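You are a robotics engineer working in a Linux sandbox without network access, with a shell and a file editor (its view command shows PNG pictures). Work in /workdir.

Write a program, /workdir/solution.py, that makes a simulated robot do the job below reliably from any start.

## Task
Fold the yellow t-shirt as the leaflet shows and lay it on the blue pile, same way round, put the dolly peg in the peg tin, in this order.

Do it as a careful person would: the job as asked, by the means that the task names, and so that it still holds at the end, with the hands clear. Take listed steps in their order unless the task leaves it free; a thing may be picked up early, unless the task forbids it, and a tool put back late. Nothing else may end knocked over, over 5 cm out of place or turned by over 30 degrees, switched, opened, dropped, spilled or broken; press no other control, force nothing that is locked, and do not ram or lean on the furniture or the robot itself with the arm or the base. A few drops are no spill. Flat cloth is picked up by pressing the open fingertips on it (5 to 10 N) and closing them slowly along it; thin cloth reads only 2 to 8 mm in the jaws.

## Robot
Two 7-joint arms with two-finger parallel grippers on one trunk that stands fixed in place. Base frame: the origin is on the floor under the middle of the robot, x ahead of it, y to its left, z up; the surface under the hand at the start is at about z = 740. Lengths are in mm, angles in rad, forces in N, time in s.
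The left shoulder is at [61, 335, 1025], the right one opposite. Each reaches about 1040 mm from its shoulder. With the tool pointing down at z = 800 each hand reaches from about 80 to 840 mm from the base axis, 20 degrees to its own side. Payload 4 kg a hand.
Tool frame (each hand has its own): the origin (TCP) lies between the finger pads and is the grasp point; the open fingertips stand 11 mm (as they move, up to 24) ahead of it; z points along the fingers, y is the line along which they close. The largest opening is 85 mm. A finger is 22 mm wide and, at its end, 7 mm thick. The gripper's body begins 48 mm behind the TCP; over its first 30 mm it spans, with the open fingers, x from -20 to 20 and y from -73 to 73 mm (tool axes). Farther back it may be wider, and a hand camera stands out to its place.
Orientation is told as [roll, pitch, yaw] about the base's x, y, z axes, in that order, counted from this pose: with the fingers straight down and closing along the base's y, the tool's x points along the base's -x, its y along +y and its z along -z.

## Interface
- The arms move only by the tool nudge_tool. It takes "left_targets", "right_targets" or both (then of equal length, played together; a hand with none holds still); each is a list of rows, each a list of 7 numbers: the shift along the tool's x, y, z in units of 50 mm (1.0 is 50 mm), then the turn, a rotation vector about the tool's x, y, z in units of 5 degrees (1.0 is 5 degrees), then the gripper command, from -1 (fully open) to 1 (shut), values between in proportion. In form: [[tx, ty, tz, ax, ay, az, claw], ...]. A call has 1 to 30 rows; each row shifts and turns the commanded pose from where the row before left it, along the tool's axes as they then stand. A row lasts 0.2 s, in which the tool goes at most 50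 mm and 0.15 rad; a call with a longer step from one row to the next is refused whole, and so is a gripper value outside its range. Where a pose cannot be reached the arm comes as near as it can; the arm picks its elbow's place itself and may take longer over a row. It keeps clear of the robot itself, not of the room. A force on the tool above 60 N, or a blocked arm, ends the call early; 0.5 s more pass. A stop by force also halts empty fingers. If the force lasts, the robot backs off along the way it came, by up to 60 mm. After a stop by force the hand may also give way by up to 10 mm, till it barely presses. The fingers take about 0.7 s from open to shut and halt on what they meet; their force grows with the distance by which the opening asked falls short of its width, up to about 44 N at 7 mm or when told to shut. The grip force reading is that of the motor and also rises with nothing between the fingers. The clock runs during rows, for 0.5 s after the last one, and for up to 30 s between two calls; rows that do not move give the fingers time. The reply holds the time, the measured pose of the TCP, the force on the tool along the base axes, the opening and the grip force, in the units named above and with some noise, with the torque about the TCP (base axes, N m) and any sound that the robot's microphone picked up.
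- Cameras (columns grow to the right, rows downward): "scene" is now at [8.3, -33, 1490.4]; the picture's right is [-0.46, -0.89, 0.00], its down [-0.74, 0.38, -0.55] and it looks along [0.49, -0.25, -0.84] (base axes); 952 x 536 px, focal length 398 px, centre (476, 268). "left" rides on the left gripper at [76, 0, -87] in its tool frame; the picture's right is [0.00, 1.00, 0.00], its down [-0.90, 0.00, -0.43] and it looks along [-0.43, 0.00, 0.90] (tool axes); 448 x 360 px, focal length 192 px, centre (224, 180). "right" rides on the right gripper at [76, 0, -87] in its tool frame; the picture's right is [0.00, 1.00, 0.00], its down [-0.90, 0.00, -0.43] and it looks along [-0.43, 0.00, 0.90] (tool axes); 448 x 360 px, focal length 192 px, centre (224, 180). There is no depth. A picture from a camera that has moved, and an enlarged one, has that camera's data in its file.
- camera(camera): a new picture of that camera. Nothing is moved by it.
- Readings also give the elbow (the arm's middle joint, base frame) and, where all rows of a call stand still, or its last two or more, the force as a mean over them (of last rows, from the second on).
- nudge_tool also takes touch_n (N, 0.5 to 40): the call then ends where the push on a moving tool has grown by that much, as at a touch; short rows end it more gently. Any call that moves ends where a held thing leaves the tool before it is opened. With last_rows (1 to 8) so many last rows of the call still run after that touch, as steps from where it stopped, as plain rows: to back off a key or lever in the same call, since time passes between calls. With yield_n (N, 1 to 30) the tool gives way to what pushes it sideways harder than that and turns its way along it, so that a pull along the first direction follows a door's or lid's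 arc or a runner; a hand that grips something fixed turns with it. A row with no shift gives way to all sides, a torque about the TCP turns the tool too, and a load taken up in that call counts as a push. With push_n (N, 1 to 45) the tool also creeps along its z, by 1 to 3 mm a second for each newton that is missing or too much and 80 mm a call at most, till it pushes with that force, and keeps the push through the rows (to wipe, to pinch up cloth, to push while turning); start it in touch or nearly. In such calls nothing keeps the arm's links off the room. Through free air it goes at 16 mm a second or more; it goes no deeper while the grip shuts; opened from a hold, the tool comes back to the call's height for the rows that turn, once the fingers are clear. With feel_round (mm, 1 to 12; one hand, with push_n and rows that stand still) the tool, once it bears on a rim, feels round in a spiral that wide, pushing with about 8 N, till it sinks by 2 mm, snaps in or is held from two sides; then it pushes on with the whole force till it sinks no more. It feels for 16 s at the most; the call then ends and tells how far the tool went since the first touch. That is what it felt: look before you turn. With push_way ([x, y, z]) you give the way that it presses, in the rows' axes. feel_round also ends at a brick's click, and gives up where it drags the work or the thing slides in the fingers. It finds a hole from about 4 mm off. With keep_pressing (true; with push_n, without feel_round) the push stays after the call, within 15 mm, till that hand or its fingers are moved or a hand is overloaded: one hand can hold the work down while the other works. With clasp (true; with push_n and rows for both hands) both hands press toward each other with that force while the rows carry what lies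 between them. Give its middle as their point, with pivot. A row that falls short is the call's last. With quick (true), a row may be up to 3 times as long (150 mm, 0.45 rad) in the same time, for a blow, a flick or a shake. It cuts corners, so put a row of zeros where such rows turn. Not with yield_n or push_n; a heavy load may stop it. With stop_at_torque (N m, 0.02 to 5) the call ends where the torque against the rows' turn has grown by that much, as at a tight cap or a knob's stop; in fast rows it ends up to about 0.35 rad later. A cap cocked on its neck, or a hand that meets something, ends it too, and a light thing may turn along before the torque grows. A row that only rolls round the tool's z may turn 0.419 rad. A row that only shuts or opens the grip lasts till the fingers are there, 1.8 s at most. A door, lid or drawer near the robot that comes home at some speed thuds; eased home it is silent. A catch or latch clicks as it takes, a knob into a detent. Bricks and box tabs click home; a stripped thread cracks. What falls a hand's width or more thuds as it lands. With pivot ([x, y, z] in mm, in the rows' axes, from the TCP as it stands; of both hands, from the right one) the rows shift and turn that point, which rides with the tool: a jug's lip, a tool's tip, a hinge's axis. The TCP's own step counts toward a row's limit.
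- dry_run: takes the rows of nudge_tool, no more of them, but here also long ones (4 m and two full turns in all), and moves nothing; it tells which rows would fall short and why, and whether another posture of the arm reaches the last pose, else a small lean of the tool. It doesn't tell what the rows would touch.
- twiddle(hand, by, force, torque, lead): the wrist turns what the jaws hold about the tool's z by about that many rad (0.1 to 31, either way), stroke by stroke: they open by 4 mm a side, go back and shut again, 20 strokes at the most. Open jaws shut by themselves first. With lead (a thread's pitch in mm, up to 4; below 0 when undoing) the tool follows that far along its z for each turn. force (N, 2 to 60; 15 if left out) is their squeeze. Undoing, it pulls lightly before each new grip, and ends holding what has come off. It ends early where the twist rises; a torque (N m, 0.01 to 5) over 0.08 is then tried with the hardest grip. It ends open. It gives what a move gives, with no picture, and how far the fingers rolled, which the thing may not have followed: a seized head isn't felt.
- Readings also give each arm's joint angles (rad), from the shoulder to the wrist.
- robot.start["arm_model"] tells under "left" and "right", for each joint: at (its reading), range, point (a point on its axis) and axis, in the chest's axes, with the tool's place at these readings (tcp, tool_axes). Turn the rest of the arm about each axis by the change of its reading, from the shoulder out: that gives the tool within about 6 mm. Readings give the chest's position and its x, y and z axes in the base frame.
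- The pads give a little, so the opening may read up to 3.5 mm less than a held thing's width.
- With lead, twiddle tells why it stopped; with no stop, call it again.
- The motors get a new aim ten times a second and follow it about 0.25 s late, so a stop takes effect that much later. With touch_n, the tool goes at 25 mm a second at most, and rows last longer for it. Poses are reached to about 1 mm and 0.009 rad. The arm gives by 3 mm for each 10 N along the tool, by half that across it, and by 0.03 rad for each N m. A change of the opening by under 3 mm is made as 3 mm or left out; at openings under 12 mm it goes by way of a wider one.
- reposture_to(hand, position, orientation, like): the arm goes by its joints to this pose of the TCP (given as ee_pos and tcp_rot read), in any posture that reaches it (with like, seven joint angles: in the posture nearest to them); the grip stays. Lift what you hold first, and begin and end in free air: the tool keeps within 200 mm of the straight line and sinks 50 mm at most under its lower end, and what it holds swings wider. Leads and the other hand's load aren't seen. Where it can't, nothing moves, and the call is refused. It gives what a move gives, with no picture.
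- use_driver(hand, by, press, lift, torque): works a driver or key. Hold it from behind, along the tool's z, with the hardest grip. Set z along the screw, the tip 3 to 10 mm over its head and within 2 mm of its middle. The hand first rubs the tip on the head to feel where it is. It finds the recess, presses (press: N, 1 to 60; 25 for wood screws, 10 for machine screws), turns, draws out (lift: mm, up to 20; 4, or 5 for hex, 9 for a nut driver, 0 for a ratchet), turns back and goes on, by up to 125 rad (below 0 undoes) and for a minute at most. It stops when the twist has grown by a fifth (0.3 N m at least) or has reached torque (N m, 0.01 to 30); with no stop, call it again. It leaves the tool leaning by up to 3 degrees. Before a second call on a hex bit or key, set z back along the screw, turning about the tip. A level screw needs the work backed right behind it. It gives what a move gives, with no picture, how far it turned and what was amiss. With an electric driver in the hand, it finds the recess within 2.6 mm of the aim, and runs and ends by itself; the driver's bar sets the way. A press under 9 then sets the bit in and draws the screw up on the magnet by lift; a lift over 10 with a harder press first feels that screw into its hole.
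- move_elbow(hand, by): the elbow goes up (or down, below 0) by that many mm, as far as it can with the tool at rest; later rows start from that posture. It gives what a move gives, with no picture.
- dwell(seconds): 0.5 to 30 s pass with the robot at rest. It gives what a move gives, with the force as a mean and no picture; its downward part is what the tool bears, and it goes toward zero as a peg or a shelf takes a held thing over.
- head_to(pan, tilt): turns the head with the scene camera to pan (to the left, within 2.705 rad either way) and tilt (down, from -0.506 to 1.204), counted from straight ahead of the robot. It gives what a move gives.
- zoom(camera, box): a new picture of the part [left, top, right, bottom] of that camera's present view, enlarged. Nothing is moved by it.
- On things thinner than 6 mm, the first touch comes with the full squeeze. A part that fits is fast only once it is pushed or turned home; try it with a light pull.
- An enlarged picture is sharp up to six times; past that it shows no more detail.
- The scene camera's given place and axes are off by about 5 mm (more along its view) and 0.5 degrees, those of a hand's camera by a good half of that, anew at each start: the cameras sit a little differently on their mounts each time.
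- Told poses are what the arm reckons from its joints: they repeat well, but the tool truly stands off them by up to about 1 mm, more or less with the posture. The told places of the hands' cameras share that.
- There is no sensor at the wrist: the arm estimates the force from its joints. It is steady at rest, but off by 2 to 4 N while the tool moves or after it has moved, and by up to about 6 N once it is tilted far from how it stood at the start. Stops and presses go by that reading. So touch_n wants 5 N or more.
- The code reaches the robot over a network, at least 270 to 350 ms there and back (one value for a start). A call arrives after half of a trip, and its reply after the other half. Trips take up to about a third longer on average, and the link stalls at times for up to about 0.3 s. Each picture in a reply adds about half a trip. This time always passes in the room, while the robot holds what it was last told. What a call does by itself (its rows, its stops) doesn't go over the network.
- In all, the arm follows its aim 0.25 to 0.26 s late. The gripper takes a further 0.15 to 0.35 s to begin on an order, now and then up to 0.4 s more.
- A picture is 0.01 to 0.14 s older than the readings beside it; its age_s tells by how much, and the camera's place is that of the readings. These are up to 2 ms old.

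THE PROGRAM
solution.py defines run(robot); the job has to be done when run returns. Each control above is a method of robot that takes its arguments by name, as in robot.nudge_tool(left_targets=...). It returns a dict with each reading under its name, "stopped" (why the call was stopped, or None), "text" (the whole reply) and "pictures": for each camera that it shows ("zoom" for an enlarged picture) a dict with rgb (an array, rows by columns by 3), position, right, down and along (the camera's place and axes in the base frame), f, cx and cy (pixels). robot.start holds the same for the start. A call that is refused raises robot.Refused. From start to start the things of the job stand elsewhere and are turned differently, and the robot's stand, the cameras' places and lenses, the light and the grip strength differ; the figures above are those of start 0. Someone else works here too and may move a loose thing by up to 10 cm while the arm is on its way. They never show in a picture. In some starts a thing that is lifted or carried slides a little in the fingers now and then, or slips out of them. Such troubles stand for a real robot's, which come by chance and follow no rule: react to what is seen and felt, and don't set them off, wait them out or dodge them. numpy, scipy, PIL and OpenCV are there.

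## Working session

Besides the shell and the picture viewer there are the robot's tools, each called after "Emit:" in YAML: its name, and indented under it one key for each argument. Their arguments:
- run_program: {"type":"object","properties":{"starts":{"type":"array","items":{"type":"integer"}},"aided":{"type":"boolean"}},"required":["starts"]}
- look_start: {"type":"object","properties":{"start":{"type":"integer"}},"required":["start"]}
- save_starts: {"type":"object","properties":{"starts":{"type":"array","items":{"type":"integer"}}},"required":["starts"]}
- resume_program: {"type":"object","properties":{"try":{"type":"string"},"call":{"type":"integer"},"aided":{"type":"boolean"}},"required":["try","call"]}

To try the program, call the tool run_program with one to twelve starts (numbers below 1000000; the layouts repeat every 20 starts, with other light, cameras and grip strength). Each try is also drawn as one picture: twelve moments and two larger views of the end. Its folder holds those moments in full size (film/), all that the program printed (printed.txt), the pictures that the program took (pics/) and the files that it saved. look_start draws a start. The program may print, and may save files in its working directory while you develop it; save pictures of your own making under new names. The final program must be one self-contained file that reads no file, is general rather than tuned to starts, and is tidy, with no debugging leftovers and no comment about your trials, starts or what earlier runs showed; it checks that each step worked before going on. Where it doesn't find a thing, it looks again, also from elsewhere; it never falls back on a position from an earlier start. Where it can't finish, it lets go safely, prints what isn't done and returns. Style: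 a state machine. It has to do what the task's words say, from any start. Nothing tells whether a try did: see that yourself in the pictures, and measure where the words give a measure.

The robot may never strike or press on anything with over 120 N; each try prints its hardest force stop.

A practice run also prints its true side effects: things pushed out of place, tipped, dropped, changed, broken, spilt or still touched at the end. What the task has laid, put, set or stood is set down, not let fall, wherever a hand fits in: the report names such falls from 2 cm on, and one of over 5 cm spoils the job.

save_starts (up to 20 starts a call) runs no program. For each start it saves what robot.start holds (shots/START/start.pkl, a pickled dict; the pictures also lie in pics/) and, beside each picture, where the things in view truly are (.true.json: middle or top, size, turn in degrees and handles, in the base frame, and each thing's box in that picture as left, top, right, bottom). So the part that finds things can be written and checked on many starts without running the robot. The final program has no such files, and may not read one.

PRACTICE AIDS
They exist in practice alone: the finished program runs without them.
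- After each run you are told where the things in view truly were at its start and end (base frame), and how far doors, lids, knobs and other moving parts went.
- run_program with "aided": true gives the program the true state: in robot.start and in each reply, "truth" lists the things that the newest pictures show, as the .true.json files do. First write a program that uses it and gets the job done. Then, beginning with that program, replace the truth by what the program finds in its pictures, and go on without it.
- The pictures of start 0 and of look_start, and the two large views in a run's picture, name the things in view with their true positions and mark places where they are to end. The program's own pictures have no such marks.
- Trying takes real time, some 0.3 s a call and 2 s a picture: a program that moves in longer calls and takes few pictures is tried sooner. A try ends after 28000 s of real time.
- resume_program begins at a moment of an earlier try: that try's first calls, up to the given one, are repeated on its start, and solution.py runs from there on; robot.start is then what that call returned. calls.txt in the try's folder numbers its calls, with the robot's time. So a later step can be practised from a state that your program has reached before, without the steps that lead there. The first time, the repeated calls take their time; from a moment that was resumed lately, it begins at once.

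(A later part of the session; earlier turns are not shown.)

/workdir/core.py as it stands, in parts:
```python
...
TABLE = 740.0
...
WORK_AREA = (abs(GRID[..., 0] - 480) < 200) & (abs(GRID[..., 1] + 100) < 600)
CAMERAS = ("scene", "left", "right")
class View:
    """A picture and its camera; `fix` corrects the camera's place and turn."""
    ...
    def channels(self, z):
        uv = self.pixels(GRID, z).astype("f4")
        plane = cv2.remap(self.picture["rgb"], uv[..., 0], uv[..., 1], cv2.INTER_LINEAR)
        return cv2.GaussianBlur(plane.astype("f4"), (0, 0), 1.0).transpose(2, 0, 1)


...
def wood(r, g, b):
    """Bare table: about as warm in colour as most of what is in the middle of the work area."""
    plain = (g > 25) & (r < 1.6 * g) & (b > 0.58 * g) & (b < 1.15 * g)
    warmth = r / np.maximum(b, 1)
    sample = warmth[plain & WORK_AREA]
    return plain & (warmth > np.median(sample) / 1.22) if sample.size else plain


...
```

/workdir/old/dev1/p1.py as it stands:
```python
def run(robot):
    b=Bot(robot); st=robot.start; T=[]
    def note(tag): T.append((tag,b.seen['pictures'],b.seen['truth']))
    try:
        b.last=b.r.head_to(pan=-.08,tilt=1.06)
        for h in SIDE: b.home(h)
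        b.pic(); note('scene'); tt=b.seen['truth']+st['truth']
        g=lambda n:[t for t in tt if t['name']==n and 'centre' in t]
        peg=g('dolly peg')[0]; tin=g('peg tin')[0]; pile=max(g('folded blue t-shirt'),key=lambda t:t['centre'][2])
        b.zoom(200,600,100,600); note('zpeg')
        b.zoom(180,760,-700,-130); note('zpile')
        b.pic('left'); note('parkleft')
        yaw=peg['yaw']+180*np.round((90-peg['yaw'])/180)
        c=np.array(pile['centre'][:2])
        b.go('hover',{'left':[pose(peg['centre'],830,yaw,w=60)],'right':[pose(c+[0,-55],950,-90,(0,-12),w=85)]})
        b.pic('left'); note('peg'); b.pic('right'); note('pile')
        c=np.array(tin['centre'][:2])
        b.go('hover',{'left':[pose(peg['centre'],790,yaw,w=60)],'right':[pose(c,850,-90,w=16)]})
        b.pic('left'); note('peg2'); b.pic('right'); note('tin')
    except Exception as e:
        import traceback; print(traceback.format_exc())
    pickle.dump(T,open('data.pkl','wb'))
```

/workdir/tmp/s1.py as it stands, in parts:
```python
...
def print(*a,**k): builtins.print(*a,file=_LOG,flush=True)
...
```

```bash
cd /workdir && sed -n 760,1189p core.py; cat tmp/pegset.py; cat tmp/br.py; cat mk.sh; cat dev/exp.py | head -80
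```

```text
    CHECK_PILE = "check that it lies square on the pile"
    LOOK_FOR_PEG = "find the peg"
    PASS_PEG = "bring the peg within reach of the right hand"
    PEG_TO_TIN = "put the peg in the tin"
    DONE = "done"


AFTER_TROUBLE = {State.CLEAR_PEG: State.SURVEY, State.TURN_FACE_DOWN: State.SURVEY, State.SMOOTH: State.CHECK_PILE,
                 State.PASS_PEG: State.LOOK_FOR_PEG, State.PEG_TO_TIN: State.LOOK_FOR_PEG}


class Job:
    """The state machine: each state is a method that does its step and names the next state."""

    def __init__(self, robot):
        self.robot = robot
        self.arms = Arms(robot)
        self.eyes = Eyes(robot, self.arms)
        self.start_views = [View(robot.start["pictures"][hand], hand) for hand in SIDE]
        self.visits = Counter()
        self.overview = self.shirt = self.spread = self.pile = self.peg = self.tin = None
        self.place = None           # where the collar of the face-down shirt is to lie
        self.no_peg_at = []         # places where a closer look showed no peg

    def run(self):
        state = State.SURVEY
        while state is not State.DONE:
            self.visits[state] += 1
            if self.visits[state] > ATTEMPTS * (2 if state in AFTER_TROUBLE.values() else 1):
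                steps = list(State)
                print("Not done:", "; ".join(step.value for step in steps[steps.index(state):-1]))
                return
            try:
                state = getattr(self, state.name.lower())()
            except (Trouble, ValueError, self.robot.Refused) as trouble:
                print(f"Could not {state.value}: {trouble}")
                self.let_go_safely()
                state = AFTER_TROUBLE.get(state, state)

    def let_go_safely(self):
        """Sets down whatever is held and takes the hands away; goes on even if a part fails."""
        arms = self.arms

        def put_down():
            if arms.trail:
                arms.take_back()
            elif arms.holding and self.holds_peg():
                arms.touch_down(arms.holding, TABLE + PEG_GRIP - 2)

        def lift_off():
            opened_hands = {hand: alter(p, opening=max(p[6], 28)) for hand, p in arms.now.items()}
            arms.release({hand: [p, alter(p, z=max(p[2], TABLE + 140))] for hand, p in opened_hands.items()})

        for part in (put_down, lift_off, arms.withdraw):
            try:
                part()
            except (Trouble, self.robot.Refused) as trouble:
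                print(f"While letting go: {trouble}")
        self.start_views = []

    # -------- the shirt

    def survey(self):
        self.eyes.turn_head()
        self.arms.rest()
        outline, self.overview = self.eyes.search("shirt", find_shirt), self.eyes.last
        if self.visits[State.TURN_FACE_DOWN] and not shows_print(self.overview, outline):
            return State.SPREAD_OUT
        self.measure_spread_shirt([])
        self.pile = self.eyes.search("pile", find_pile)
        if not self.pile.collar_is_back():
            print("The pile's collar does not seem to point away from the robot.")
        hem = self.shirt.at(self.shirt.foot(self.shirt.middle), self.shirt.middle)
        sleeve_span = np.ptp(self.shirt.v) / 2
        self.place = np.array([hem[0] + np.interp(hem[0], [190, 350], [25, -5]),
                               max(0, self.pile.outline[:, 1].max() + sleeve_span + 16)])
        self.peg = self.search_peg()
        return State.CLEAR_PEG if self.swept_by_shirt(ends_of(self.peg)).any() else State.TURN_FACE_DOWN

    def measure_spread_shirt(self, more_views):
        told = [View(view.picture, view.camera) for view in [self.overview] + self.start_views + more_views]
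        self.eyes.fix = calibrate(told)
        self.overview = View(told[0].picture, told[0].camera, self.eyes.fix[told[0].camera])
        self.shirt = Garment(shirt_edges(self.overview)[0], 180)

    def swept_by_shirt(self, points):
        """Which points the shirt will cover or brush as it is turned face down."""
        by_sleeve = points[..., 0] < self.place[0] + 0.58 * self.shirt.length
        middle = max(self.place[1], self.shirt.outline[:, 1].mean())
        edge = np.where(by_sleeve, self.place[1] + np.ptp(self.shirt.v) / 2, middle + self.shirt.half)
        return points[..., 1] < edge + 35

    def look_at_shirt(self, kind, z, centre=None):
        """The face-down shirt, with u running away from the robot."""
        view = self.eyes.look_closely(self.spread.outline.mean(0) if centre is None else centre, 295)
        return kind(self.eyes.search("shirt", lambda v: find_shirt(v, z), view), 0)

    def turn_face_down(self):
        arms, eyes = self.arms, self.eyes
        arms.move({hand: [alter(p, z=TABLE + 110)] for hand, p in shoulder_pinches(self.shirt).items()})
        hand_views = [eyes.look(hand) for hand in SIDE]
        eyes.check_unmoved(self.shirt.outline)
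        self.measure_spread_shirt(hand_views)
        self.swing_and_lay(self.shirt)
        return State.SPREAD_OUT

    def spread_out(self):
        """Checks how the shirt lies, and lays it out once more if a corner is tucked under."""
        shirt = self.spread = self.look_at_shirt(Garment, CLOTH, self.place + (self.shirt.length / 2, 0))
        if shows_print(self.eyes.last, shirt.outline):
            return State.SURVEY
        square = max(shirt.corner_gap(side) for side in SIDE.values()) < TOLERANCE
        if shirt.area > 0.85 * self.shirt.area and (square or self.visits[State.SPREAD_OUT] > 1):
            return State.FOLD_RIGHT
        self.arms.move({hand: [alter(p, z=TABLE + 110)] for hand, p in shoulder_pinches(shirt).items()})
        self.eyes.check_unmoved(shirt.outline)
        self.swing_and_lay(shirt)
        return State.SPREAD_OUT

    def swing_and_lay(self, shirt):
        """Lifts the shirt by its shoulders, swings it out and lays it down toward the robot."""
        arms, (x, y) = self.arms, self.place
        arms.move({hand: [p] for hand, p in shoulder_pinches(shirt).items()})
        arms.pinch(SIDE, SHOULDER_PINCH)
        half = distance(arms.now["left"][:2], arms.now["right"][:2]) / 2
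        aside = (shirt.at(shirt.foot(shirt.middle), shirt.middle)[1] - y) / 2

        def both(*keys):
            return {hand: [pose((x + ahead, y + left + side * (half + pull)), TABLE + height, side * 90,
                                (-pitch, -side * roll)) for ahead, left, height, pitch, roll, pull in keys]
                    for hand, side in SIDE.items()}

        swing = both((300, aside, 300, 20, 5, 0), (350, 0, 435, 45, 5, SLACK), (490, 0, 435, 60, 5, SLACK))
        arms.carry({hand: [alter(arms.now[hand], 25 * shirt.eu, up=50)] + swing[hand] for hand in SIDE}, step=42)
        arms.carry(both((445, 0, 385, 55, 5, SLACK), (355, 0, 297, 46, 5, SLACK), (250, 0, 195, 35, 5, TAUT),
                        (85, 0, 35, 20, 2.5, TAUT), (55, 0, 10, 20, 0, TAUT)), step=30)
        let_go = {hand: alter(p, opening=30) for hand, p in arms.now.items()}
        arms.release({hand: [p, alter(p, (-20, 0), up=25), alter(p, z=TABLE + 120)] for hand, p in let_go.items()})
        arms.withdraw()

    def fold_right(self):
        self.fold_side(-1)
        return State.FOLD_LEFT

    def fold_left(self):
        self.fold_side(1)
        return State.FOLD_HEM

    def fold_side(self, side):
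        """One hand takes the sleeve and the other the hem's corner, and they swing inward."""
        arms = self.arms
        hem_hand = "left" if side > 0 else "right"
        sleeve_hand = OTHER[hem_hand]
        shirt, middle = self.squared(self.look_at_shirt(Garment, CLOTH))
        out = side * shirt.ev

        v = side * (np.max(side * shirt.v) - 30)
        sleeve, sleeve_out = edge_near(shirt.outline, shirt.at(shirt.end(v - 3, v + 3, -1)(v), v))
        u = shirt.foot(middle + side * 130) - 24
        corner = shirt.at(u, shirt.side(u - 70, u, side)(u))
        outward = {sleeve_hand: wrap(sleeve_out, shirt.angle + side * 90), hem_hand: shirt.angle + side * 90}
        poses = {sleeve_hand: pinch_pose(sleeve_hand, sleeve, sleeve_out, -side * 150, SIDE_PINCH, lean=25),
                 hem_hand: pinch_pose(hem_hand, corner, outward[hem_hand], 0, SIDE_PINCH, lean=8)}
        overhang = {hand: poses[hand][:2] @ out - side * middle - line
                    for hand, line in ((sleeve_hand, SLEEVE_TURN), (hem_hand, HEM_TURN))}
        hands = [hand for hand in (sleeve_hand, hem_hand) if overhang[hand] > 5]

        if hands:
            arms.move({hand: [alter(poses[hand], -out * 200 * (hand == sleeve_hand), z=TABLE + 90)] for hand in hands})
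            self.eyes.check_unmoved(shirt.outline)
            arms.move({hand: [alter(poses[hand], z=TABLE + 45), poses[hand]] for hand in hands})
            arms.pinch(hands, SIDE_PINCH)
            paths, ways = {}, {}
            for hand in hands:
                p = poses[hand]
                ways[hand] = mirrored(unit(outward[hand]), out)
                end = p[:2] - 2 * overhang[hand] * out
                if hand == hem_hand:
                    lean, height = 40 * ways[hand] + mirrored(p[4:6], out), 14
                else:
                    # Close to the trunk, a stronger lean would bring the elbow against the neck.
                    lean = np.interp(p[0], [300, 440], [19, 35]) * ways[hand] - 10 * out
                    height = 16 if side > 0 else 12
                    end += SLEEVE_SLACK * (shirt.eu + 0.4 * out)
                yaw = p[3] - 2 * (outward[hand] - outward[hem_hand])
                paths[hand] = arc(p, pose(end, TABLE + height, yaw, lean), 16)
            arms.carry(paths)
            for hand in hands:      # the hem stays held, so that the sleeve cannot draw the flap along
                self.slip_off({hand: ways[hand]})
            arms.withdraw(last=hem_hand)

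        outline = self.look_at_shirt(Garment, CLOTH).outline
        width = FOLDED_WIDTH if side > 0 else (FOLDED_WIDTH + np.ptp(self.spread.v)) / 2
        if np.ptp(outline @ shirt.ev) > width + 2.5 * TOLERANCE:
            raise Trouble("that side still sticks out")

    def squared(self, shirt):
        """The shirt squared to its left edge while that is unfolded, else to its right; and its middle line."""
        side, half = (1, self.spread.half) if shirt.half > 0.67 * self.spread.half else (-1, FOLDED_WIDTH / 2)
        if shirt.half < 0.93 * self.spread.half:
            shirt = Garment(shirt.outline, shirt.angle, square_to=(side,))
        return shirt, shirt.edge[side](shirt.waist) - side * half

    def slip_off(self, ways):
        """Opens the fingers and draws them off the cloth's edge, each along its way."""
        keys = {}
        for hand, way in ways.items():
            p = alter(reachable(hand, self.arms.now[hand]), 4 * way, up=7, opening=22)
            keys[hand] = [p, alter(p, 25 * way, up=14), alter(p, 35 * way, up=100)]
        self.arms.release(keys)

    def fold_hem(self):
        arms = self.arms
        strip = self.look_at_shirt(Garment, CLOTH + 3)
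        if strip.length > 1.5 * FOLDED_LENGTH:
            poses = {}
            for hand, side in SIDE.items():
                v = strip.middle + side * (strip.half - 20)
                poses[hand] = pinch_pose(hand, strip.at(strip.foot(v), v), strip.angle, side * 270, HEM_PINCH, lean=4)
            arms.move({hand: [alter(p, SIDE[hand] * 30 * strip.ev, z=TABLE + 70)] for hand, p in poses.items()})
            self.eyes.check_unmoved(strip.outline, CLOTH + 3)
            arms.move({hand: [alter(p, z=TABLE + 35), p] for hand, p in poses.items()})
            arms.pinch(SIDE, HEM_PINCH)
            hem = strip.collar + strip.length
            angle = bearing(strip.between_sides(hem - 70, hem - 15)
                            - strip.between_sides(strip.collar + 45, strip.collar + 105))
            axis, fold = unit(angle), strip.at(strip.collar + strip.length / 2 + HEM_FOLD, strip.middle)
            turn = 2 * (angle - strip.angle)
            flat = {hand: pose(fold + mirrored(p[:2] - fold, axis), TABLE + 24, p[3] + turn, p[4:6])
                    for hand, p in poses.items()}
            for pitch in range(35, -1, -5):
                ends = {hand: tipped(p, -axis * pitch) for hand, p in flat.items()}
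                if all(stretch(hand, p) > MIN_STRETCH + 5 for hand, p in ends.items()):
                    break
            arms.carry({hand: arc(poses[hand], ends[hand], 22) for hand in SIDE})
            self.slip_off({hand: -axis for hand in SIDE})
            arms.withdraw()
        if self.look_at_shirt(Bundle, TABLE + 14).length > FOLDED_LENGTH + 3 * TOLERANCE:
            raise Trouble("the hem is not at the collar")
        return State.LAY_ON_PILE

    def over_pile(self, hand, grip, roll, key):
        """A pose over the pile; `key` is the way from its near edge, the height and the pitch."""
        pile, (ahead, height, pitch) = self.pile, key
        xy = pile.at(pile.foot(pile.middle) - ahead, pile.middle - SIDE[hand] * grip)
        z = PILE_TOP + height + corner_drop(roll)
        p = pose(xy, z, BUNDLE_YAW[hand] + pile.angle - 180, -pile.ev * SIDE[hand] * roll)
        return tipped(p, pile.eu * pitch)

    def plan_laying(self, grip, length):
        """The keys of the laying, and for each hand the least roll with which it reaches them all."""
        def reaches(hand, roll):
            return all(MIN_STRETCH + 7 < stretch(hand, self.over_pile(hand, grip, roll, key)) < MAX_STRETCH
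                       for key in keys)

        landing = LAY_END + length + LAY_DRAG
        for pitch, most in ((15, 35), (20, 40), (30, 45), (40, 45), (45, 50), (50, 55), (55, 60)):
            for last in (10, 0, -10, -20, 20):
                keys = [(landing + 5, length + 32, pitch), (landing, length - 3, pitch),
                        (LAY_END + 50, 38, last), (LAY_END + 10, 17, last), (LAY_END, 14, last)]
                choices = {"left": range(20, most + 1, 5), "right": range(15, 31, 5)}
                rolls = {hand: next((roll for roll in choices[hand] if reaches(hand, roll)), None) for hand in SIDE}
                if None not in rolls.values():
                    return keys, rolls
        raise Trouble("the pile is out of reach")

    def lay_on_pile(self):
        """Hangs the bundle by its fold, lands its collar end on the pile and lays it toward the robot."""
        arms, eyes = self.arms, self.eyes
        self.pile = eyes.search("pile", find_pile)
        bundle = self.look_at_shirt(Bundle, TABLE + 14)
        grip = bundle.half - 28
        length = bundle.foot(bundle.middle) - bundle.end(bundle.middle - grip, bundle.middle + grip, -1)(bundle.middle)
        keys, rolls = self.plan_laying(grip, length)
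        poses = {}
        for hand, side in SIDE.items():
            v = bundle.middle + side * grip
            xy = bundle.at(bundle.foot(v) - BUNDLE_PINCH.depth + BUNDLE_PINCH.opening / 2, v)
            lean = side * rolls[hand] * bundle.ev
            p = on_cloth(pose(xy, 0, BUNDLE_YAW[hand] + bundle.angle, lean, BUNDLE_PINCH.opening), 8)
            poses[hand] = tipped(p, 10 * bundle.eu)     # the outer finger down to the table
        arms.move({hand: [alter(p, SIDE[hand] * 30 * bundle.ev, z=TABLE + 80)] for hand, p in poses.items()})
        eyes.check_unmoved(bundle.outline, TABLE + 14)
        arms.move({hand: [alter(p, z=TABLE + 50), p] for hand, p in poses.items()})
        arms.pinch(SIDE, BUNDLE_PINCH)
        arms.carry({hand: [alter(p, -40 * bundle.eu, z=z) for z in (TABLE + 110, PILE_TOP + keys[0][1])]
                    for hand, p in arms.now.items()}, step=35)

        pile = find_pile(eyes.look())
        if pile and distance(pile.centre, self.pile.centre) > 12:
            self.pile = pile
        paths = {hand: [self.over_pile(hand, grip, rolls[hand], key) for key in keys] for hand in SIDE}
        arms.carry({hand: path[:1] for hand, path in paths.items()}, step=35, settle=6)
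        arms.carry({hand: path[1:] for hand, path in paths.items()}, step=20)
        arms.release({hand: [alter(p, up=up, opening=40) for up in (3, 45, 100)] for hand, p in arms.now.items()})
        return State.SMOOTH

    def smooth(self):
        """Presses down the places where the cloth bulges after the laying."""
        arms, pile = self.arms, self.pile
        arms.move({"left": [alter(rest_pose("left"), (0, -150), up=20)]})
        arms.rest()
        for u, v, turn in PATS:
            above = upright_pose("right", pile.centre + pile.at(u, v), PILE_TOP + 55, pile.angle + turn, 40)
            arms.move({"right": [alter(above, up=20), above]})
            arms.touch_down("right", PILE_TOP - 4)
            arms.move({"right": [above]})
        arms.move({"right": [alter(rest_pose("right"), up=20)]})
        return State.CHECK_PILE

    def check_pile(self):
        self.arms.rest()
        shirt, pile = self.eyes.search("folded shirt", find_shirt_on_pile), self.pile
        laid = Shape(shirt.outline, pile.angle)
        gaps = [np.percentile(mine, share) - np.percentile(theirs, share)
                for mine, theirs in ((laid.u, pile.u), (laid.v, pile.v)) for share in (3, 97)]
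        if np.max(np.abs(gaps)) > 1.5 * TOLERANCE:
            print(f"Not done: an edge of the shirt lies {np.max(np.abs(gaps)):.0f} mm off the pile's.")
        return State.LOOK_FOR_PEG

    # -------- the peg

    def search_peg(self):
        def plausible(centre):
            return all(distance(centre, place) > 30 for place in self.no_peg_at)

        try:
            return self.eyes.search("peg", lambda view: find_peg(view, plausible))
        except Trouble:
            self.no_peg_at.clear()
            raise

    def clear_peg(self):
        wish = self.place + (0.75 * self.shirt.length, 310)
        barred = self.swept_by_shirt(GRID)
        self.shift_peg(self.eyes.search("free place", lambda view: find_free_spot(view, wish, barred)))
        return State.SURVEY

    def look_for_peg(self):
        self.peg = self.search_peg()
        tin = self.tin = self.eyes.search("tin", find_tin)
        offsets = ends_of(self.peg) - tin.centre
        if (np.all(abs(offsets @ unit(tin.angle)) < tin.length / 2 + 5)
                and np.all(abs(offsets @ unit(tin.angle + 90)) < tin.width / 2 + 5)):
            return State.DONE
        within_reach = stretch("right", pose(self.peg.centre, TABLE + 70, 0)) < MAX_STRETCH - 30
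        return State.PEG_TO_TIN if within_reach else State.PASS_PEG

    def pass_peg(self):
        wish = self.spread.outline.mean(0)
        self.shift_peg(self.eyes.search("free place", lambda view: find_free_spot(view, wish)))
        return State.LOOK_FOR_PEG

    def holds_peg(self):
        return 9 < self.arms.width(self.arms.holding) < 24

    def pick_peg(self, hand):
        """Hovers over the peg till the hand's camera finds it where it was expected, then takes it."""
        arms, peg = self.arms, self.peg

        def over(box, height):
            return upright_pose(hand, box.centre, TABLE + height, box.angle, 46)

        def seen_near(box):
            for height in (60, 130):
                arms.move({hand: [over(box, height)]})
                seen = find_peg(self.eyes.look(hand), lambda centre: distance(centre, box.centre) < 130)
                if seen:
                    return seen
            self.no_peg_at.append(box.centre)
            raise Trouble("the peg is not under the hand")

        arms.move({hand: [over(peg, 110)]})
        for _ in range(ATTEMPTS):
            expected, peg = peg, seen_near(peg)
            if distance(peg.centre, expected.centre) < 12:
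                break
        p = over(peg, 28)
        p[3] = wrap(p[3], arms.now[hand][3], 180)
        arms.move({hand: [p]})
        if arms.touch_down(hand, TABLE + PEG_GRIP) > TABLE + PEG_GRIP + 7:
            raise Trouble("the fingers met something above the table")
        arms.holding, self.no_peg_at = hand, []
        arms.grip(hand, 0)
        self.carry_peg([alter(arms.now[hand], z=TABLE + 30)])

    def carry_peg(self, keys):
        self.arms.move({self.arms.holding: keys}, step=30)
        if not self.holds_peg():
            raise Trouble("the peg is not in the hand")

    def set_peg_down(self, floor):
        """Lets the peg go on the floor below it; keeps it where something higher is in the way."""
        arms, hand = self.arms, self.arms.holding
        above = arms.now[hand]
        if arms.touch_down(hand, floor + PEG_GRIP - 2) > floor + PEG_GRIP + 18:
            self.carry_peg([above])
            return False
        arms.holding = None
        arms.grip(hand, 28, up=2)
        arms.move({hand: [alter(arms.now[hand], z=TABLE + 140)]})
        arms.rest(hand)
        return True

    def shift_peg(self, spot):
        self.pick_peg("left")
        self.carry_peg([pose(spot, TABLE + 30, 90)])
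        if not self.set_peg_down(TABLE):
            raise Trouble("the peg met something on its way down")

    def peg_to_tin(self):
        """Carries the peg low, round the pile, and lays it lengthwise in the tin."""
        tin = self.tin
        self.pick_peg("right")
        beside = self.pile.outline[:, 1].max() + 110
        yaw = wrap(tin.angle, -90, 180)
        lane = (tin.centre[0], max(beside, tin.centre[1] + 200))
        x, y = self.arms.now["right"][:2]
        self.carry_peg([pose((x, max(lane[1], y)), TABLE + 30, yaw), pose(lane, TABLE + 30, yaw)])
        for _ in range(ATTEMPTS):
            tin = find_tin(self.eyes.look()) or tin
            self.carry_peg([pose(lane, TIN_RIM + 20, yaw), pose(tin.centre, TIN_RIM + 20, wrap(tin.angle, yaw, 180))])
            if self.set_peg_down(TIN_FLOOR):
                return State.LOOK_FOR_PEG
            self.carry_peg([pose(lane, TIN_RIM + 20, yaw)])
        raise Trouble("the peg does not go down into it")


def run(robot):
    Job(robot).run()
import sys,glob,re,json,pickle,runpy,numpy as np,cv2,os
from multiprocessing import Pool
cv2.setNumThreads(1)
G=runpy.run_path('/workdir/core.py'); globals().update({k:v for k,v in G.items() if k[0]!='_'})
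def load(f):
    p=json.load(open(f[:-4]+'.json')); p['rgb']=cv2.imread(f)[:,:,::-1].copy(); return p
def items(runs):
    out=[]
    for run in runs:
        for d in sorted(glob.glob(f'/workdir/runs/{run}_start*')):
            k=int(d.split('start')[1]); T=json.load(open(f'/workdir/shots/{k%20}/pics/000_scene.true.json'))['things']
            P=[t['centre'] for t in T if t['name']=='dolly peg']+[eval(x)['centre'] for x in re.findall(r"TRUTH (\{'name': 'dolly.*)",open(d+'/log.txt').read())]
            P=np.unique(np.array(P),axis=0)
            out+=[(f,P) for f in sorted(glob.glob(d+'/pics/*.png')) if 'zoom' not in f]
    return out
def cands(a):
    f,P=a; C=peg_candidates(View(load(f),'x')); T=[c for c in C if np.linalg.norm(P[:,:2]-c[1].centre,axis=1).min()<25]
    return f[14:],max([c[0] for c in T],default=0),max([(c[0],*c[1].centre) for c in C if not any(c is t for t in T)],default=(0,))
if __name__=='__main__':
    with Pool(os.cpu_count()) as p: R=p.map(cands,items(sys.argv[1:]),4)
    np.set_printoptions(precision=2,suppress=True,linewidth=150)
    for cam in('scene','left','right'):
        A=np.array([t for f,t,_ in R if cam in f and t]); print(cam,len(A),np.percentile(A,[0,1,3,10,50,100]))
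    print([(f,round(t,2)) for f,t,_ in sorted(R,key=lambda r:r[1]) if 0<t<.24][:20])
    for f,t,c in sorted(R,key=lambda r:-r[2][0])[:8]: print(f,round(t,2),np.array(c))
import sys,glob,json,cv2,numpy as np
sys.path.insert(0,'/workdir')
from core import *
from multiprocessing import Pool
cv2.setNumThreads(1)
def load(f):
    p=json.load(open(f[:-4]+'.json')); p['rgb']=cv2.imread(f)[...,::-1].copy(); return p
def one(d):
    o=[]
    for cam,k in(('scene',1),('left',1),('right',1)):
        fs=sorted(glob.glob(d+f'/pics/*{cam}.png'))
        if len(fs)<=k: o.append(np.nan); continue
        r,g,b=cv2.imread(fs[k])[...,::-1].astype('f4').transpose(2,0,1); m=opened((g>1.3*b)&(r>0.95*g)&(r<1.4*g)&(g>40),7)
        o.append(np.median(b[m]) if m.sum()>500 else np.nan); o.append(np.median(r[m]) if m.sum()>500 else np.nan)
    return d,o
if __name__=='__main__':
    D=[d for d in sorted(glob.glob('runs/0*')) if d[5:8] in('013','015','020','021','022','023','024','025','026','027','054','055','059')]
    with Pool(4) as p: R=[r for r in p.map(one,D) if len(r[1])==6]
    A=np.array([r[1] for r in R]); print(len(A)); print(np.nanpercentile(A,[0,2,10,50,90,98,100],axis=0))
    for c in(0,2,4): print([(R[i][0][5:],A[i,c]) for i in np.argsort(-np.nan_to_num(A[:,c]))[:5]])
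#!/bin/bash
cat core.py dev/patch.py ${1:+dev/$1.py} > solution.py; python3 -m py_compile solution.py; datecat: dev/exp.py: No such file or directory
```

```bash
cd /workdir && ls runs/059_start246/pics | tail -40 | tr '\n' ' '; tail -30 runs/059_start246/printed.txt | cut -c1-200; cat dev/patch.py | head -120; ls dev
```

```text
269_scene.json 269_scene.png 271_scene.json 271_scene.png 274_scene.json 274_scene.png 276_scene.json 276_scene.png 278_scene.json 278_scene.png 280_left.json 280_left.png 282_left.json 282_left.png 284_left.json 284_left.png 287_right.json 287_right.png 289_right.json 289_right.png 291_right.json 291_right.png 298_scene.json 298_scene.png 299_scene.json 299_scene.png 300_scene.json 300_scene.png 301_zoom.json 301_zoom.png 303_right.json 303_right.png 305_right.json 305_right.png 307_right.json 307_right.png 309_right.json 309_right.png 311_right.json 311_right.png 

# ======== development patch
import builtins, time, pickle, traceback, sys
_LOG=open('log.txt','a'); _T0=time.time()
def print(*a,**k): builtins.print(*a,file=_LOG,flush=True)
np.set_printoptions(precision=1,suppress=True)
def _tag():
    f=sys._getframe(2); n=[]
    while f:
        if f.f_code.co_name not in('send','play','move','_send','run','<lambda>','_w','<module>'): n.append(f.f_code.co_name)
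        if f.f_code.co_name=='run': break
        f=f.f_back
    return '<'.join(n[:3])
_send0=Arms.send
def _send(s,paths,**kw):
    tag=_tag()
    if hasattr(s.robot,'gaps') and isinstance(s.robot.gaps,dict): s.robot.tag=tag
    why=_send0(s,paths,**kw); l=s.reading
    ex=[x for x in l['text'].split('\n') if x and not x.startswith(('left_','right_','time','chest','head','truth','hardest','stops so')) and 'joints allow' not in x]
    if ex or why: print('   TEXT',tag,why,ex)
    print(tag,'t=%.1f real=%.0f'%(l['time'],time.time()-_T0),*['\n    %s %s tip%s F%s w%.1f g%.1f j%s'%(h[0],s.now[h],s.measured(h,0,0)[:3],l[h+'_ft_force'],l[h+'_width'],l[h+'_grip_force'],list(np.round(l[h+'_joint angles'],2).tolist())) for h in SIDE])
    return why
Arms.send=_send
_rp0=Arms.reposture
def _rp(s,h):
    ok=_rp0(s,h)
    if not ok: print('NOREPOSTURE',h,s.now[h])
    return ok
Arms.reposture=_rp
for _s in State:
    if _s is State.DONE: continue
    def _mk(name,f):
        def _w(self):
            print('STATE',name,'t=%.0f'%self.arms.reading['time'])
            try: return f(self)
            except Exception as e:
                if not isinstance(e,Trouble): print(traceback.format_exc())
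                raise
        return _w
    setattr(Job,_s.name.lower(),_mk(_s.name,getattr(Job,_s.name.lower())))
_las0=Job.look_at_shirt
def _las(s,kind,z,centre=None):
    g0=g=_las0(s,kind,z,centre); m=g.middle
    if s.spread and g.half>110: g,m=s.squared(g)
    print('SHAPE a %.1f mid %.0f w %.0f len %.0f area %.0f | L %.0f %.0f R %.0f %.0f'%(g.angle,g.middle,2*g.half,g.length,g.area/1000,*[sg*(g.side(u-30,u+30,sg)(u)-m) for sg in(1,-1) for u in(g.collar+80,g.collar+g.length-50)]))
    return g0
Job.look_at_shirt=_las
for _n in('with_hands_raised','with_head_turned','with_hand_cameras'):
    def _mk(name,f):
        def _w(self,find): print('SEARCH',name); return f(self,find)
        return _w
    setattr(Eyes,_n,_mk(_n,getattr(Eyes,_n)))
class _Spy:
    def __init__(s,r): s.__dict__['r']=r
    def __getattr__(s,n):
        f=getattr(s.r,n)
        if n not in('camera','zoom'): return f
        def g(**k):
            o=f(**k)
            for t in o.get('truth',[]):
                if t['name'] in('yellow t-shirt','dolly peg'): print('TRUTH',{k:t[k] for k in t if k not in('box','size')})
            return o
        return g
def which(robot):
    key=tuple(robot.start['left_ee_pos'][:2])
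    L={0:(531.1,113.4),1:(486.5,242.2),2:(514.7,173.2),3:(433.0,153.6),4:(451.7,83.8),5:(457.5,45.8),6:(554.2,293.8),7:(492.3,230.4),8:(465.8,280.9),9:(509.9,187.6),10:(523.5,346.0),11:(509.1,188.6),12:(491.5,233.4),13:(470.1,272.6),14:(375.3,25.2),15:(548.2,304.2),16:(512.1,181.5),17:(423.5,178.8),18:(505.1,199.8),19:(497.9,219.0)}
    return min(L,key=lambda k:np.hypot(L[k][0]-key[0],L[k][1]-key[1]))
VARIANTS={}
def run(robot):
    V=VARIANTS.get(which(robot),{}); print('VARIANT',V); globals().update(V)
    job=Job(_Spy(robot)); job.run(); print('END t=%.0f'%job.arms.reading['time'])
    pickle.dump(job.eyes.fix,open('fix.pkl','wb'))
    if job.pile:
        job.eyes.look(); job.eyes.look_closely(job.pile.centre+(60,0),200); scan(job,job.pile.centre); AFTER(job)
def resumed(robot,fix):
    robot.start.setdefault('pictures',{})
    for h in SIDE: robot.start['pictures'].setdefault(h,dict(right=[1,0,0],down=[0,1,0],along=[0,0,1],position=[0,0,0],cx=0,cy=0))
    job=Job(_Spy(robot)); job.eyes.fix['scene']=np.array(fix); job.eyes.look(); job.spread=Garment(find_shirt(job.eyes.scene),0); return job
_rel0=Arms.release
def _rel(s,keys):
    tag=_tag()
    def look(w):
        if isinstance(s.robot,_Spy) and type(s.robot.r).__name__!='Fake' and 'lay_on' in tag:
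            for t in s.robot.r.camera(camera='scene').get('truth',[]):
                if t['name']=='yellow t-shirt': print('NECK',w,t['neck'],t['centre'])
    look('before'); _rel0(s,keys); look('after')
Arms.release=_rel
def scan(job,centre,z=PILE_TOP,hand='right'):
    arms=job.arms; V=[]; s=SIDE[hand]
    for d in((0,0),(60,0),(0,60),(-60,0),(0,-60)):
        arms.move({hand:[pose(centre+d+np.array([0,-s*20]),z+135,s*90,opening=85)]*3}); V.append(job.eyes.look(hand).picture)
    arms.move({hand:[alter(rest_pose(hand),up=40)]})
    import glob; pickle.dump((centre,z,V),open('scan%d.pkl'%len(glob.glob('scan*.pkl')),'wb'))
def AFTER(job): pass
a1.py
b1.py
c1.py
c2.py
d1.py
d2.py
e1.py
e2.py
e3.py
l1.py
p1.py
patch.py
pl.txt
r1.py
s1.py
t1.py
```

```bash
cd /workdir && cat > tmp/clip.py <<'E'
import sys,glob,json,cv2,numpy as np
sys.path.insert(0,'/workdir')
from core import *
def load(f):
    p=json.load(open(f[:-4]+'.json')); p['rgb']=cv2.imread(f)[...,::-1].copy(); return p
fs=['runs/059_start246/pics/%d_right.png'%k for k in(303,305)]
rows=[]
for f in fs:
    im=cv2.imread(f)
    rows.append(np.hstack([im]+[cv2.cvtColor(im[...,c],cv2.COLOR_GRAY2BGR) for c in(2,1,0)]))
    print(f,np.percentile(im[...,::-1].reshape(-1,3),[10,50,90],axis=0).tolist())
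cv2.imwrite('tmp/a.png',np.vstack(rows))
E
python3 tmp/clip.py; grep -n "dolly" runs/059_start246/log.txt | tail -2; cat dev/p1.py | head -30
```

```text
runs/059_start246/pics/303_right.png [[58.0, 49.0, 37.0], [224.0, 182.0, 129.0], [255.0, 252.0, 175.0]]
runs/059_start246/pics/305_right.png [[62.0, 52.0, 38.0], [241.0, 192.0, 134.0], [255.0, 252.0, 176.0]]
640:TRUTH {'name': 'dolly peg', 'centre': [468.0, 94.0, 748.0], 'yaw': -90.0, 'tilt': 0, 'foot_top_z': [740.0, 756.0]}
645:TRUTH {'name': 'dolly peg', 'centre': [468.0, 94.0, 748.0], 'yaw': -90.0, 'tilt': 0, 'foot_top_z': [740.0, 756.0]}
def run(robot):
    job=Job(_Spy(robot)); arms,eyes=job.arms,job.eyes; job.survey(); k=which(robot)
    arms.move({hand: [alter(p, z=TABLE + 110)] for hand, p in job.shoulder_pinches().items()})
    job.measure_spread_shirt([eyes.look(hand) for hand in SIDE]); shirt=job.shirt; P=SHOULDER_PINCH._replace(thickness=0)
    for n,(kind,a) in enumerate([('t',110),('t',165),('t',215),('s',190),('s',125),('s',60)]):
        poses={};T={}
        for j,(hand,side) in enumerate(SIDE.items()):
            if kind=='t':
                v=shirt.middle-side*a; seam=shirt.end(shirt.middle-side*145-40,shirt.middle-side*145+40,-1)
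                outward=wrap(shirt.angle-180-np.degrees(np.arctan(seam[1]))); e=shirt.at(seam(v),v); yaw=side*110
            else:
                u=shirt.foot(shirt.middle)-a; e=shirt.at(u,shirt.edge[-side](u)); outward=shirt.angle-side*90; yaw=side*180
            T[hand]=(-2,0,2,4,6)[(n*2+j+k)%5]
            poses[hand]=tipped(pinch_pose(hand,e,outward,yaw,P),T[hand]*unit(outward))
        arms.move({h:[alter(arms.now[h],z=TABLE+45),alter(p,z=TABLE+45),p] for h,p in poses.items()})
        try: arms.pinch(SIDE,P)
        except Trouble: pass
        for h in SIDE: print('PINCH',kind,a,h,T[h],arms.width(h),round(np.linalg.norm(poses[h][4:6])))
        arms.move({h:[alter(p,up=6)]*6 for h,p in poses.items()})
    arms.move({h:[alter(p,up=100)] for h,p in poses.items()})
```

View /workdir/tmp/a.png

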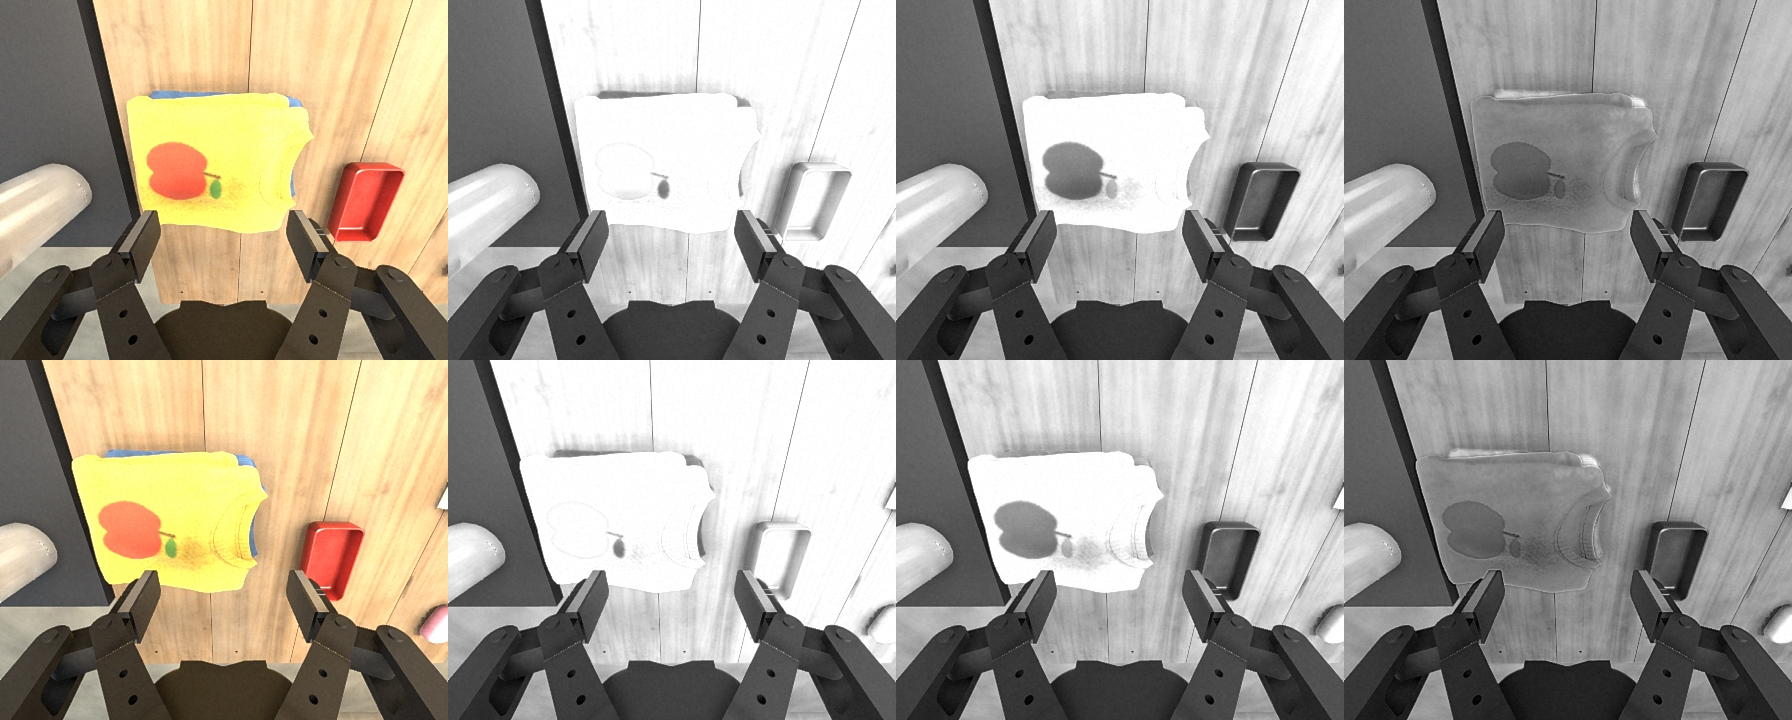

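```bash
cd /workdir && ls runs/059_start246/pics | grep right.png | tr '\n' ' '; grep -n "STATE\|Could" runs/059_start246/log.txt | tail -24 | cut -c1-120; grep -n "right" runs/059_start246/calls.txt | grep camera | head -20 | cut -c1-120
```

```text
000_right.png 033_right.png 158_right.png 160_right.png 184_right.png 189_right.png 191_right.png 214_right.png 216_right.png 218_right.png 224_right.png 226_right.png 249_right.png 254_right.png 256_right.png 258_right.png 260_right.png 262_right.png 264_right.png 287_right.png 289_right.png 291_right.png 303_right.png 305_right.png 307_right.png 309_right.png 311_right.png 82:STATE SPREAD_OUT t=84
86:STATE FOLD_RIGHT t=84
119:STATE FOLD_LEFT t=120
152:STATE FOLD_HEM t=165
182:STATE LAY_ON_PILE t=220
218:STATE SMOOTH t=251
265:STATE CHECK_PILE t=299
268:STATE LOOK_FOR_PEG t=302
273:STATE PASS_PEG t=302
308:STATE LOOK_FOR_PEG t=329
313:STATE PEG_TO_TIN t=329
327:Could not put the peg in the tin: the peg is not under the hand
334:STATE LOOK_FOR_PEG t=349
376:STATE PEG_TO_TIN t=379
390:Could not put the peg in the tin: the peg is not under the hand
397:STATE LOOK_FOR_PEG t=397
449:STATE PEG_TO_TIN t=435
463:Could not put the peg in the tin: the peg is not under the hand
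470:STATE LOOK_FOR_PEG t=451
512:STATE PEG_TO_TIN t=482
546:Could not put the peg in the tin: the peg is not under the hand
553:STATE LOOK_FOR_PEG t=507
603:Could not find the peg: the peg is not to be seen
610:STATE LOOK_FOR_PEG t=551
```

```bash
cd /workdir && sed -i 's/for k in(303,305)/for k in(158,160,256)/' tmp/clip.py && python3 tmp/clip.py; sed -n 140,165p runs/059_start246/calls.txt | cut -c1-140
```

```text
runs/059_start246/pics/158_right.png [[54.0, 46.0, 36.0], [252.0, 209.0, 155.0], [255.0, 248.0, 185.0]]
runs/059_start246/pics/160_right.png [[59.0, 52.0, 42.0], [254.0, 238.0, 177.0], [255.0, 255.0, 217.0]]
runs/059_start246/pics/256_right.png [[73.0, 61.0, 49.0], [250.0, 201.0, 153.0], [255.0, 254.0, 193.0]]
140 354.9 s nudge_tool
141 356.7 s head_to
142 357.1 s camera
143 359.7 s head_to
144 360.1 s camera
145 362.4 s head_to
146 362.8 s camera
147 364.6 s nudge_tool
148 364.9 s camera
149 367.0 s nudge_tool
150 367.4 s camera
151 369.5 s nudge_tool
152 369.9 s camera
153 374.2 s reposture_to
154 375.9 s nudge_tool
155 376.4 s camera
156 379.0 s reposture_to
157 379.4 s camera
158 383.1 s nudge_tool
159 384.4 s nudge_tool
160 384.8 s camera
161 386.5 s nudge_tool
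162 386.8 s camera
163 389.4 s nudge_tool
164 390.6 s nudge_tool
165 391.8 s reposture_to
```

View /workdir/tmp/a.png

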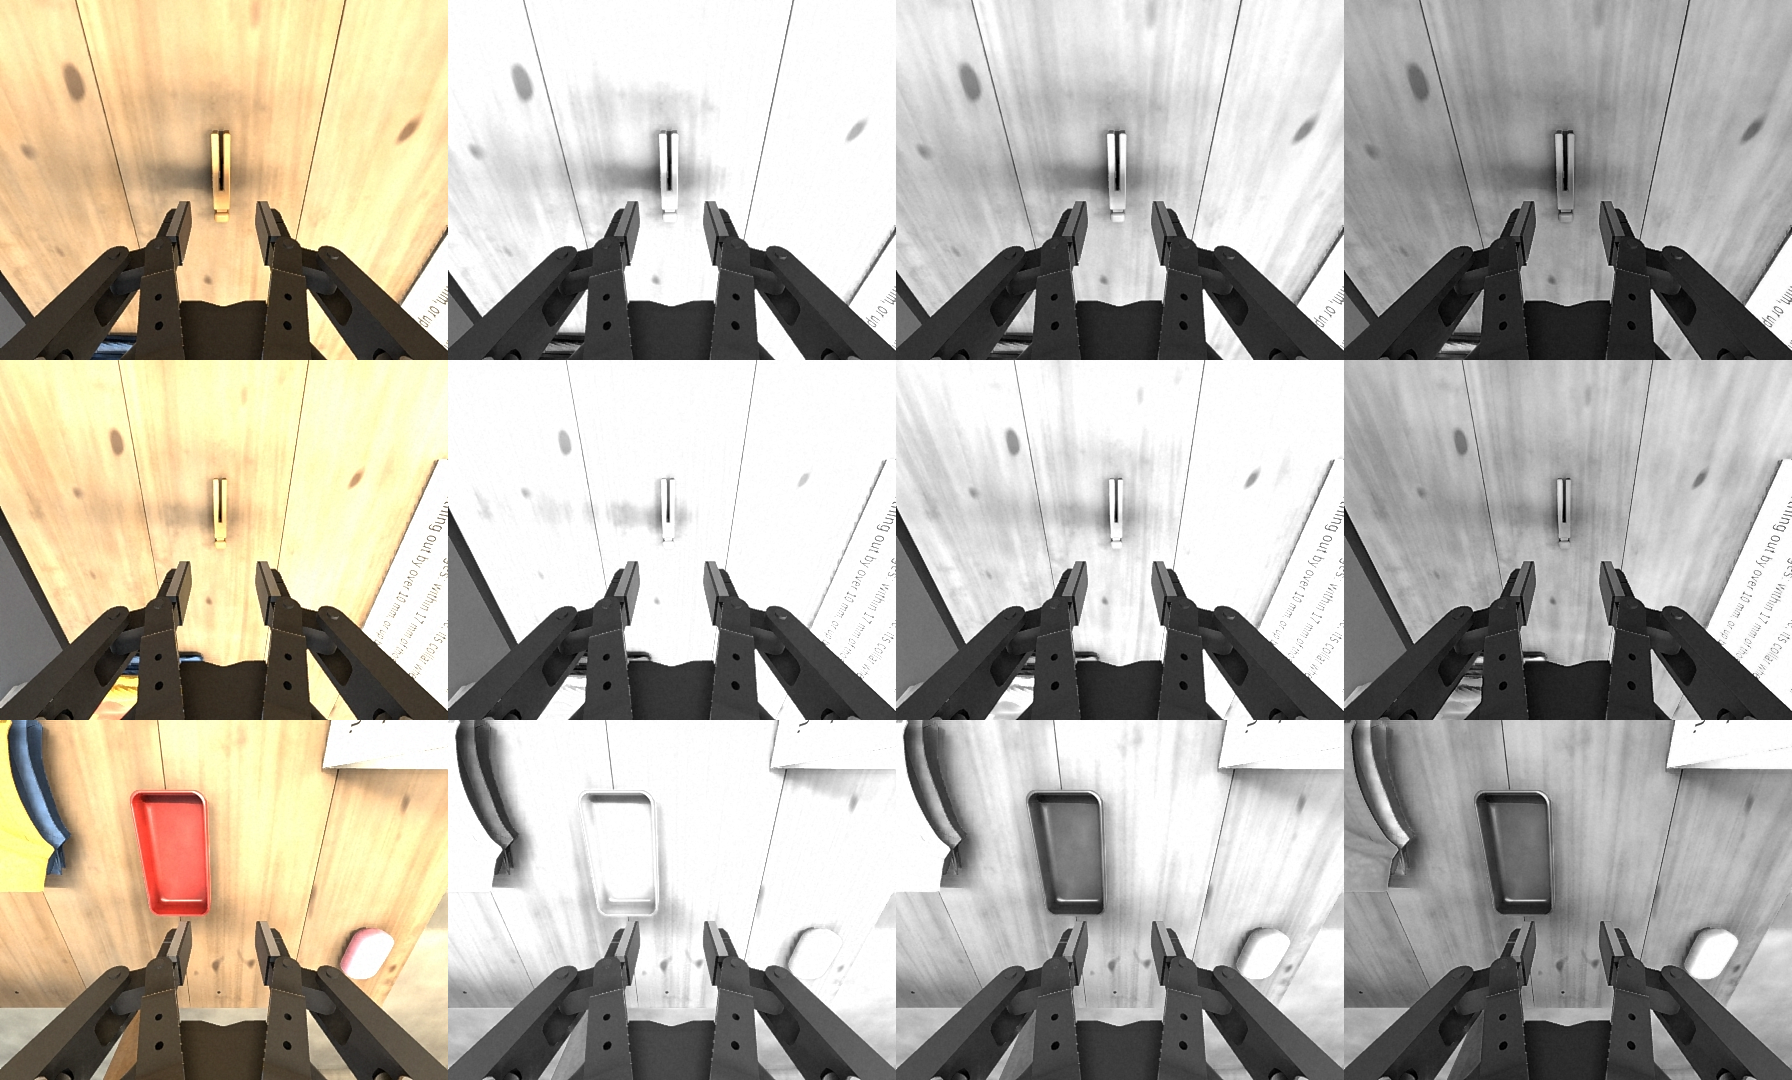

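```bash
cd /workdir && cat > tmp/br2.py <<'E'
import sys,glob,json,cv2,numpy as np
sys.path.insert(0,'/workdir')
from core import *
from multiprocessing import Pool
cv2.setNumThreads(1)
def load(f):
    p=json.load(open(f[:-4]+'.json')); p['rgb']=cv2.imread(f)[...,::-1].copy(); return p
def one(d):
    o=[]
    for cam in CAMERAS:
        f=d+f'/pics/000_{cam}.png'
        try: v=View(load(f),cam)
        except Exception: return d,None
        r,g,b=v.channels(TABLE); m=wood(r,g,b)&WORK_AREA
        o+= [np.median(r[m]), np.mean(r[m]>250)] if m.sum()>3000 else [np.nan,np.nan]
    return d,o
if __name__=='__main__':
    D={}
    for d in sorted(glob.glob('runs/0*'))+sorted(glob.glob('shots/*')):
        k=int(d.split('start')[-1].split('/')[-1].split('_')[0]) if 'start' in d else int(d.split('/')[-1])
        D.setdefault(k,d)
    with Pool(4) as p: R=[r for r in p.map(one,list(D.values())) if r[1]]
    A=np.array([r[1] for r in R]); print(len(A)); np.set_printoptions(precision=2,suppress=True); print(np.nanpercentile(A,[0,2,10,50,90,98,100],axis=0))
    for c in(0,2,4): print([(R[i][0],A[i,c].round(),A[i,c+1].round(2)) for i in np.argsort(-np.nan_to_num(A[:,c]))[:6]])
E
python3 tmp/br2.py
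```

```text
170
[[ 85.25   0.    88.22   0.    81.34   0.  ]
 [ 94.55   0.    94.31   0.    89.28   0.  ]
 [104.13   0.   101.37   0.   100.14   0.  ]
 [125.02   0.   123.62   0.   125.53   0.  ]
 [147.61   0.   148.3    0.   158.56   0.  ]
 [170.64   0.05 170.45   0.02 180.11   0.19]
 [182.8    0.19 189.69   0.28 253.69   0.7 ]]
[('runs/023_start129', np.float64(183.0), np.float64(0.14)), ('runs/059_start261', np.float64(175.0), np.float64(0.01)), ('shots/2', np.float64(174.0), np.float64(0.19)), ('runs/059_start245', np.float64(172.0), np.float64(0.03)), ('runs/020_start85', np.float64(169.0), np.float64(0.19)), ('runs/021_start102', np.float64(163.0), np.float64(0.0))]
[('shots/2', np.float64(190.0), np.float64(0.28)), ('runs/020_start89', np.float64(178.0), np.float64(0.0)), ('runs/027_start7317', np.float64(176.0), np.float64(0.0)), ('runs/023_start129', np.float64(171.0), np.float64(0.01)), ('runs/054_start209', np.float64(170.0), np.float64(0.0)), ('runs/023_start121', np.float64(167.0), np.float64(0.04))]
[('runs/059_start246', np.float64(254.0), np.float64(0.7)), ('runs/059_start245', np.float64(253.0), np.float64(0.5)), ('runs/020_start85', np.float64(189.0), np.float64(0.35)), ('runs/054_start209', np.float64(182.0), np.float64(0.01)), ('runs/023_start121', np.float64(178.0), np.float64(0.2)), ('runs/013_start55', np.float64(176.0), np.float64(0.0))]
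```

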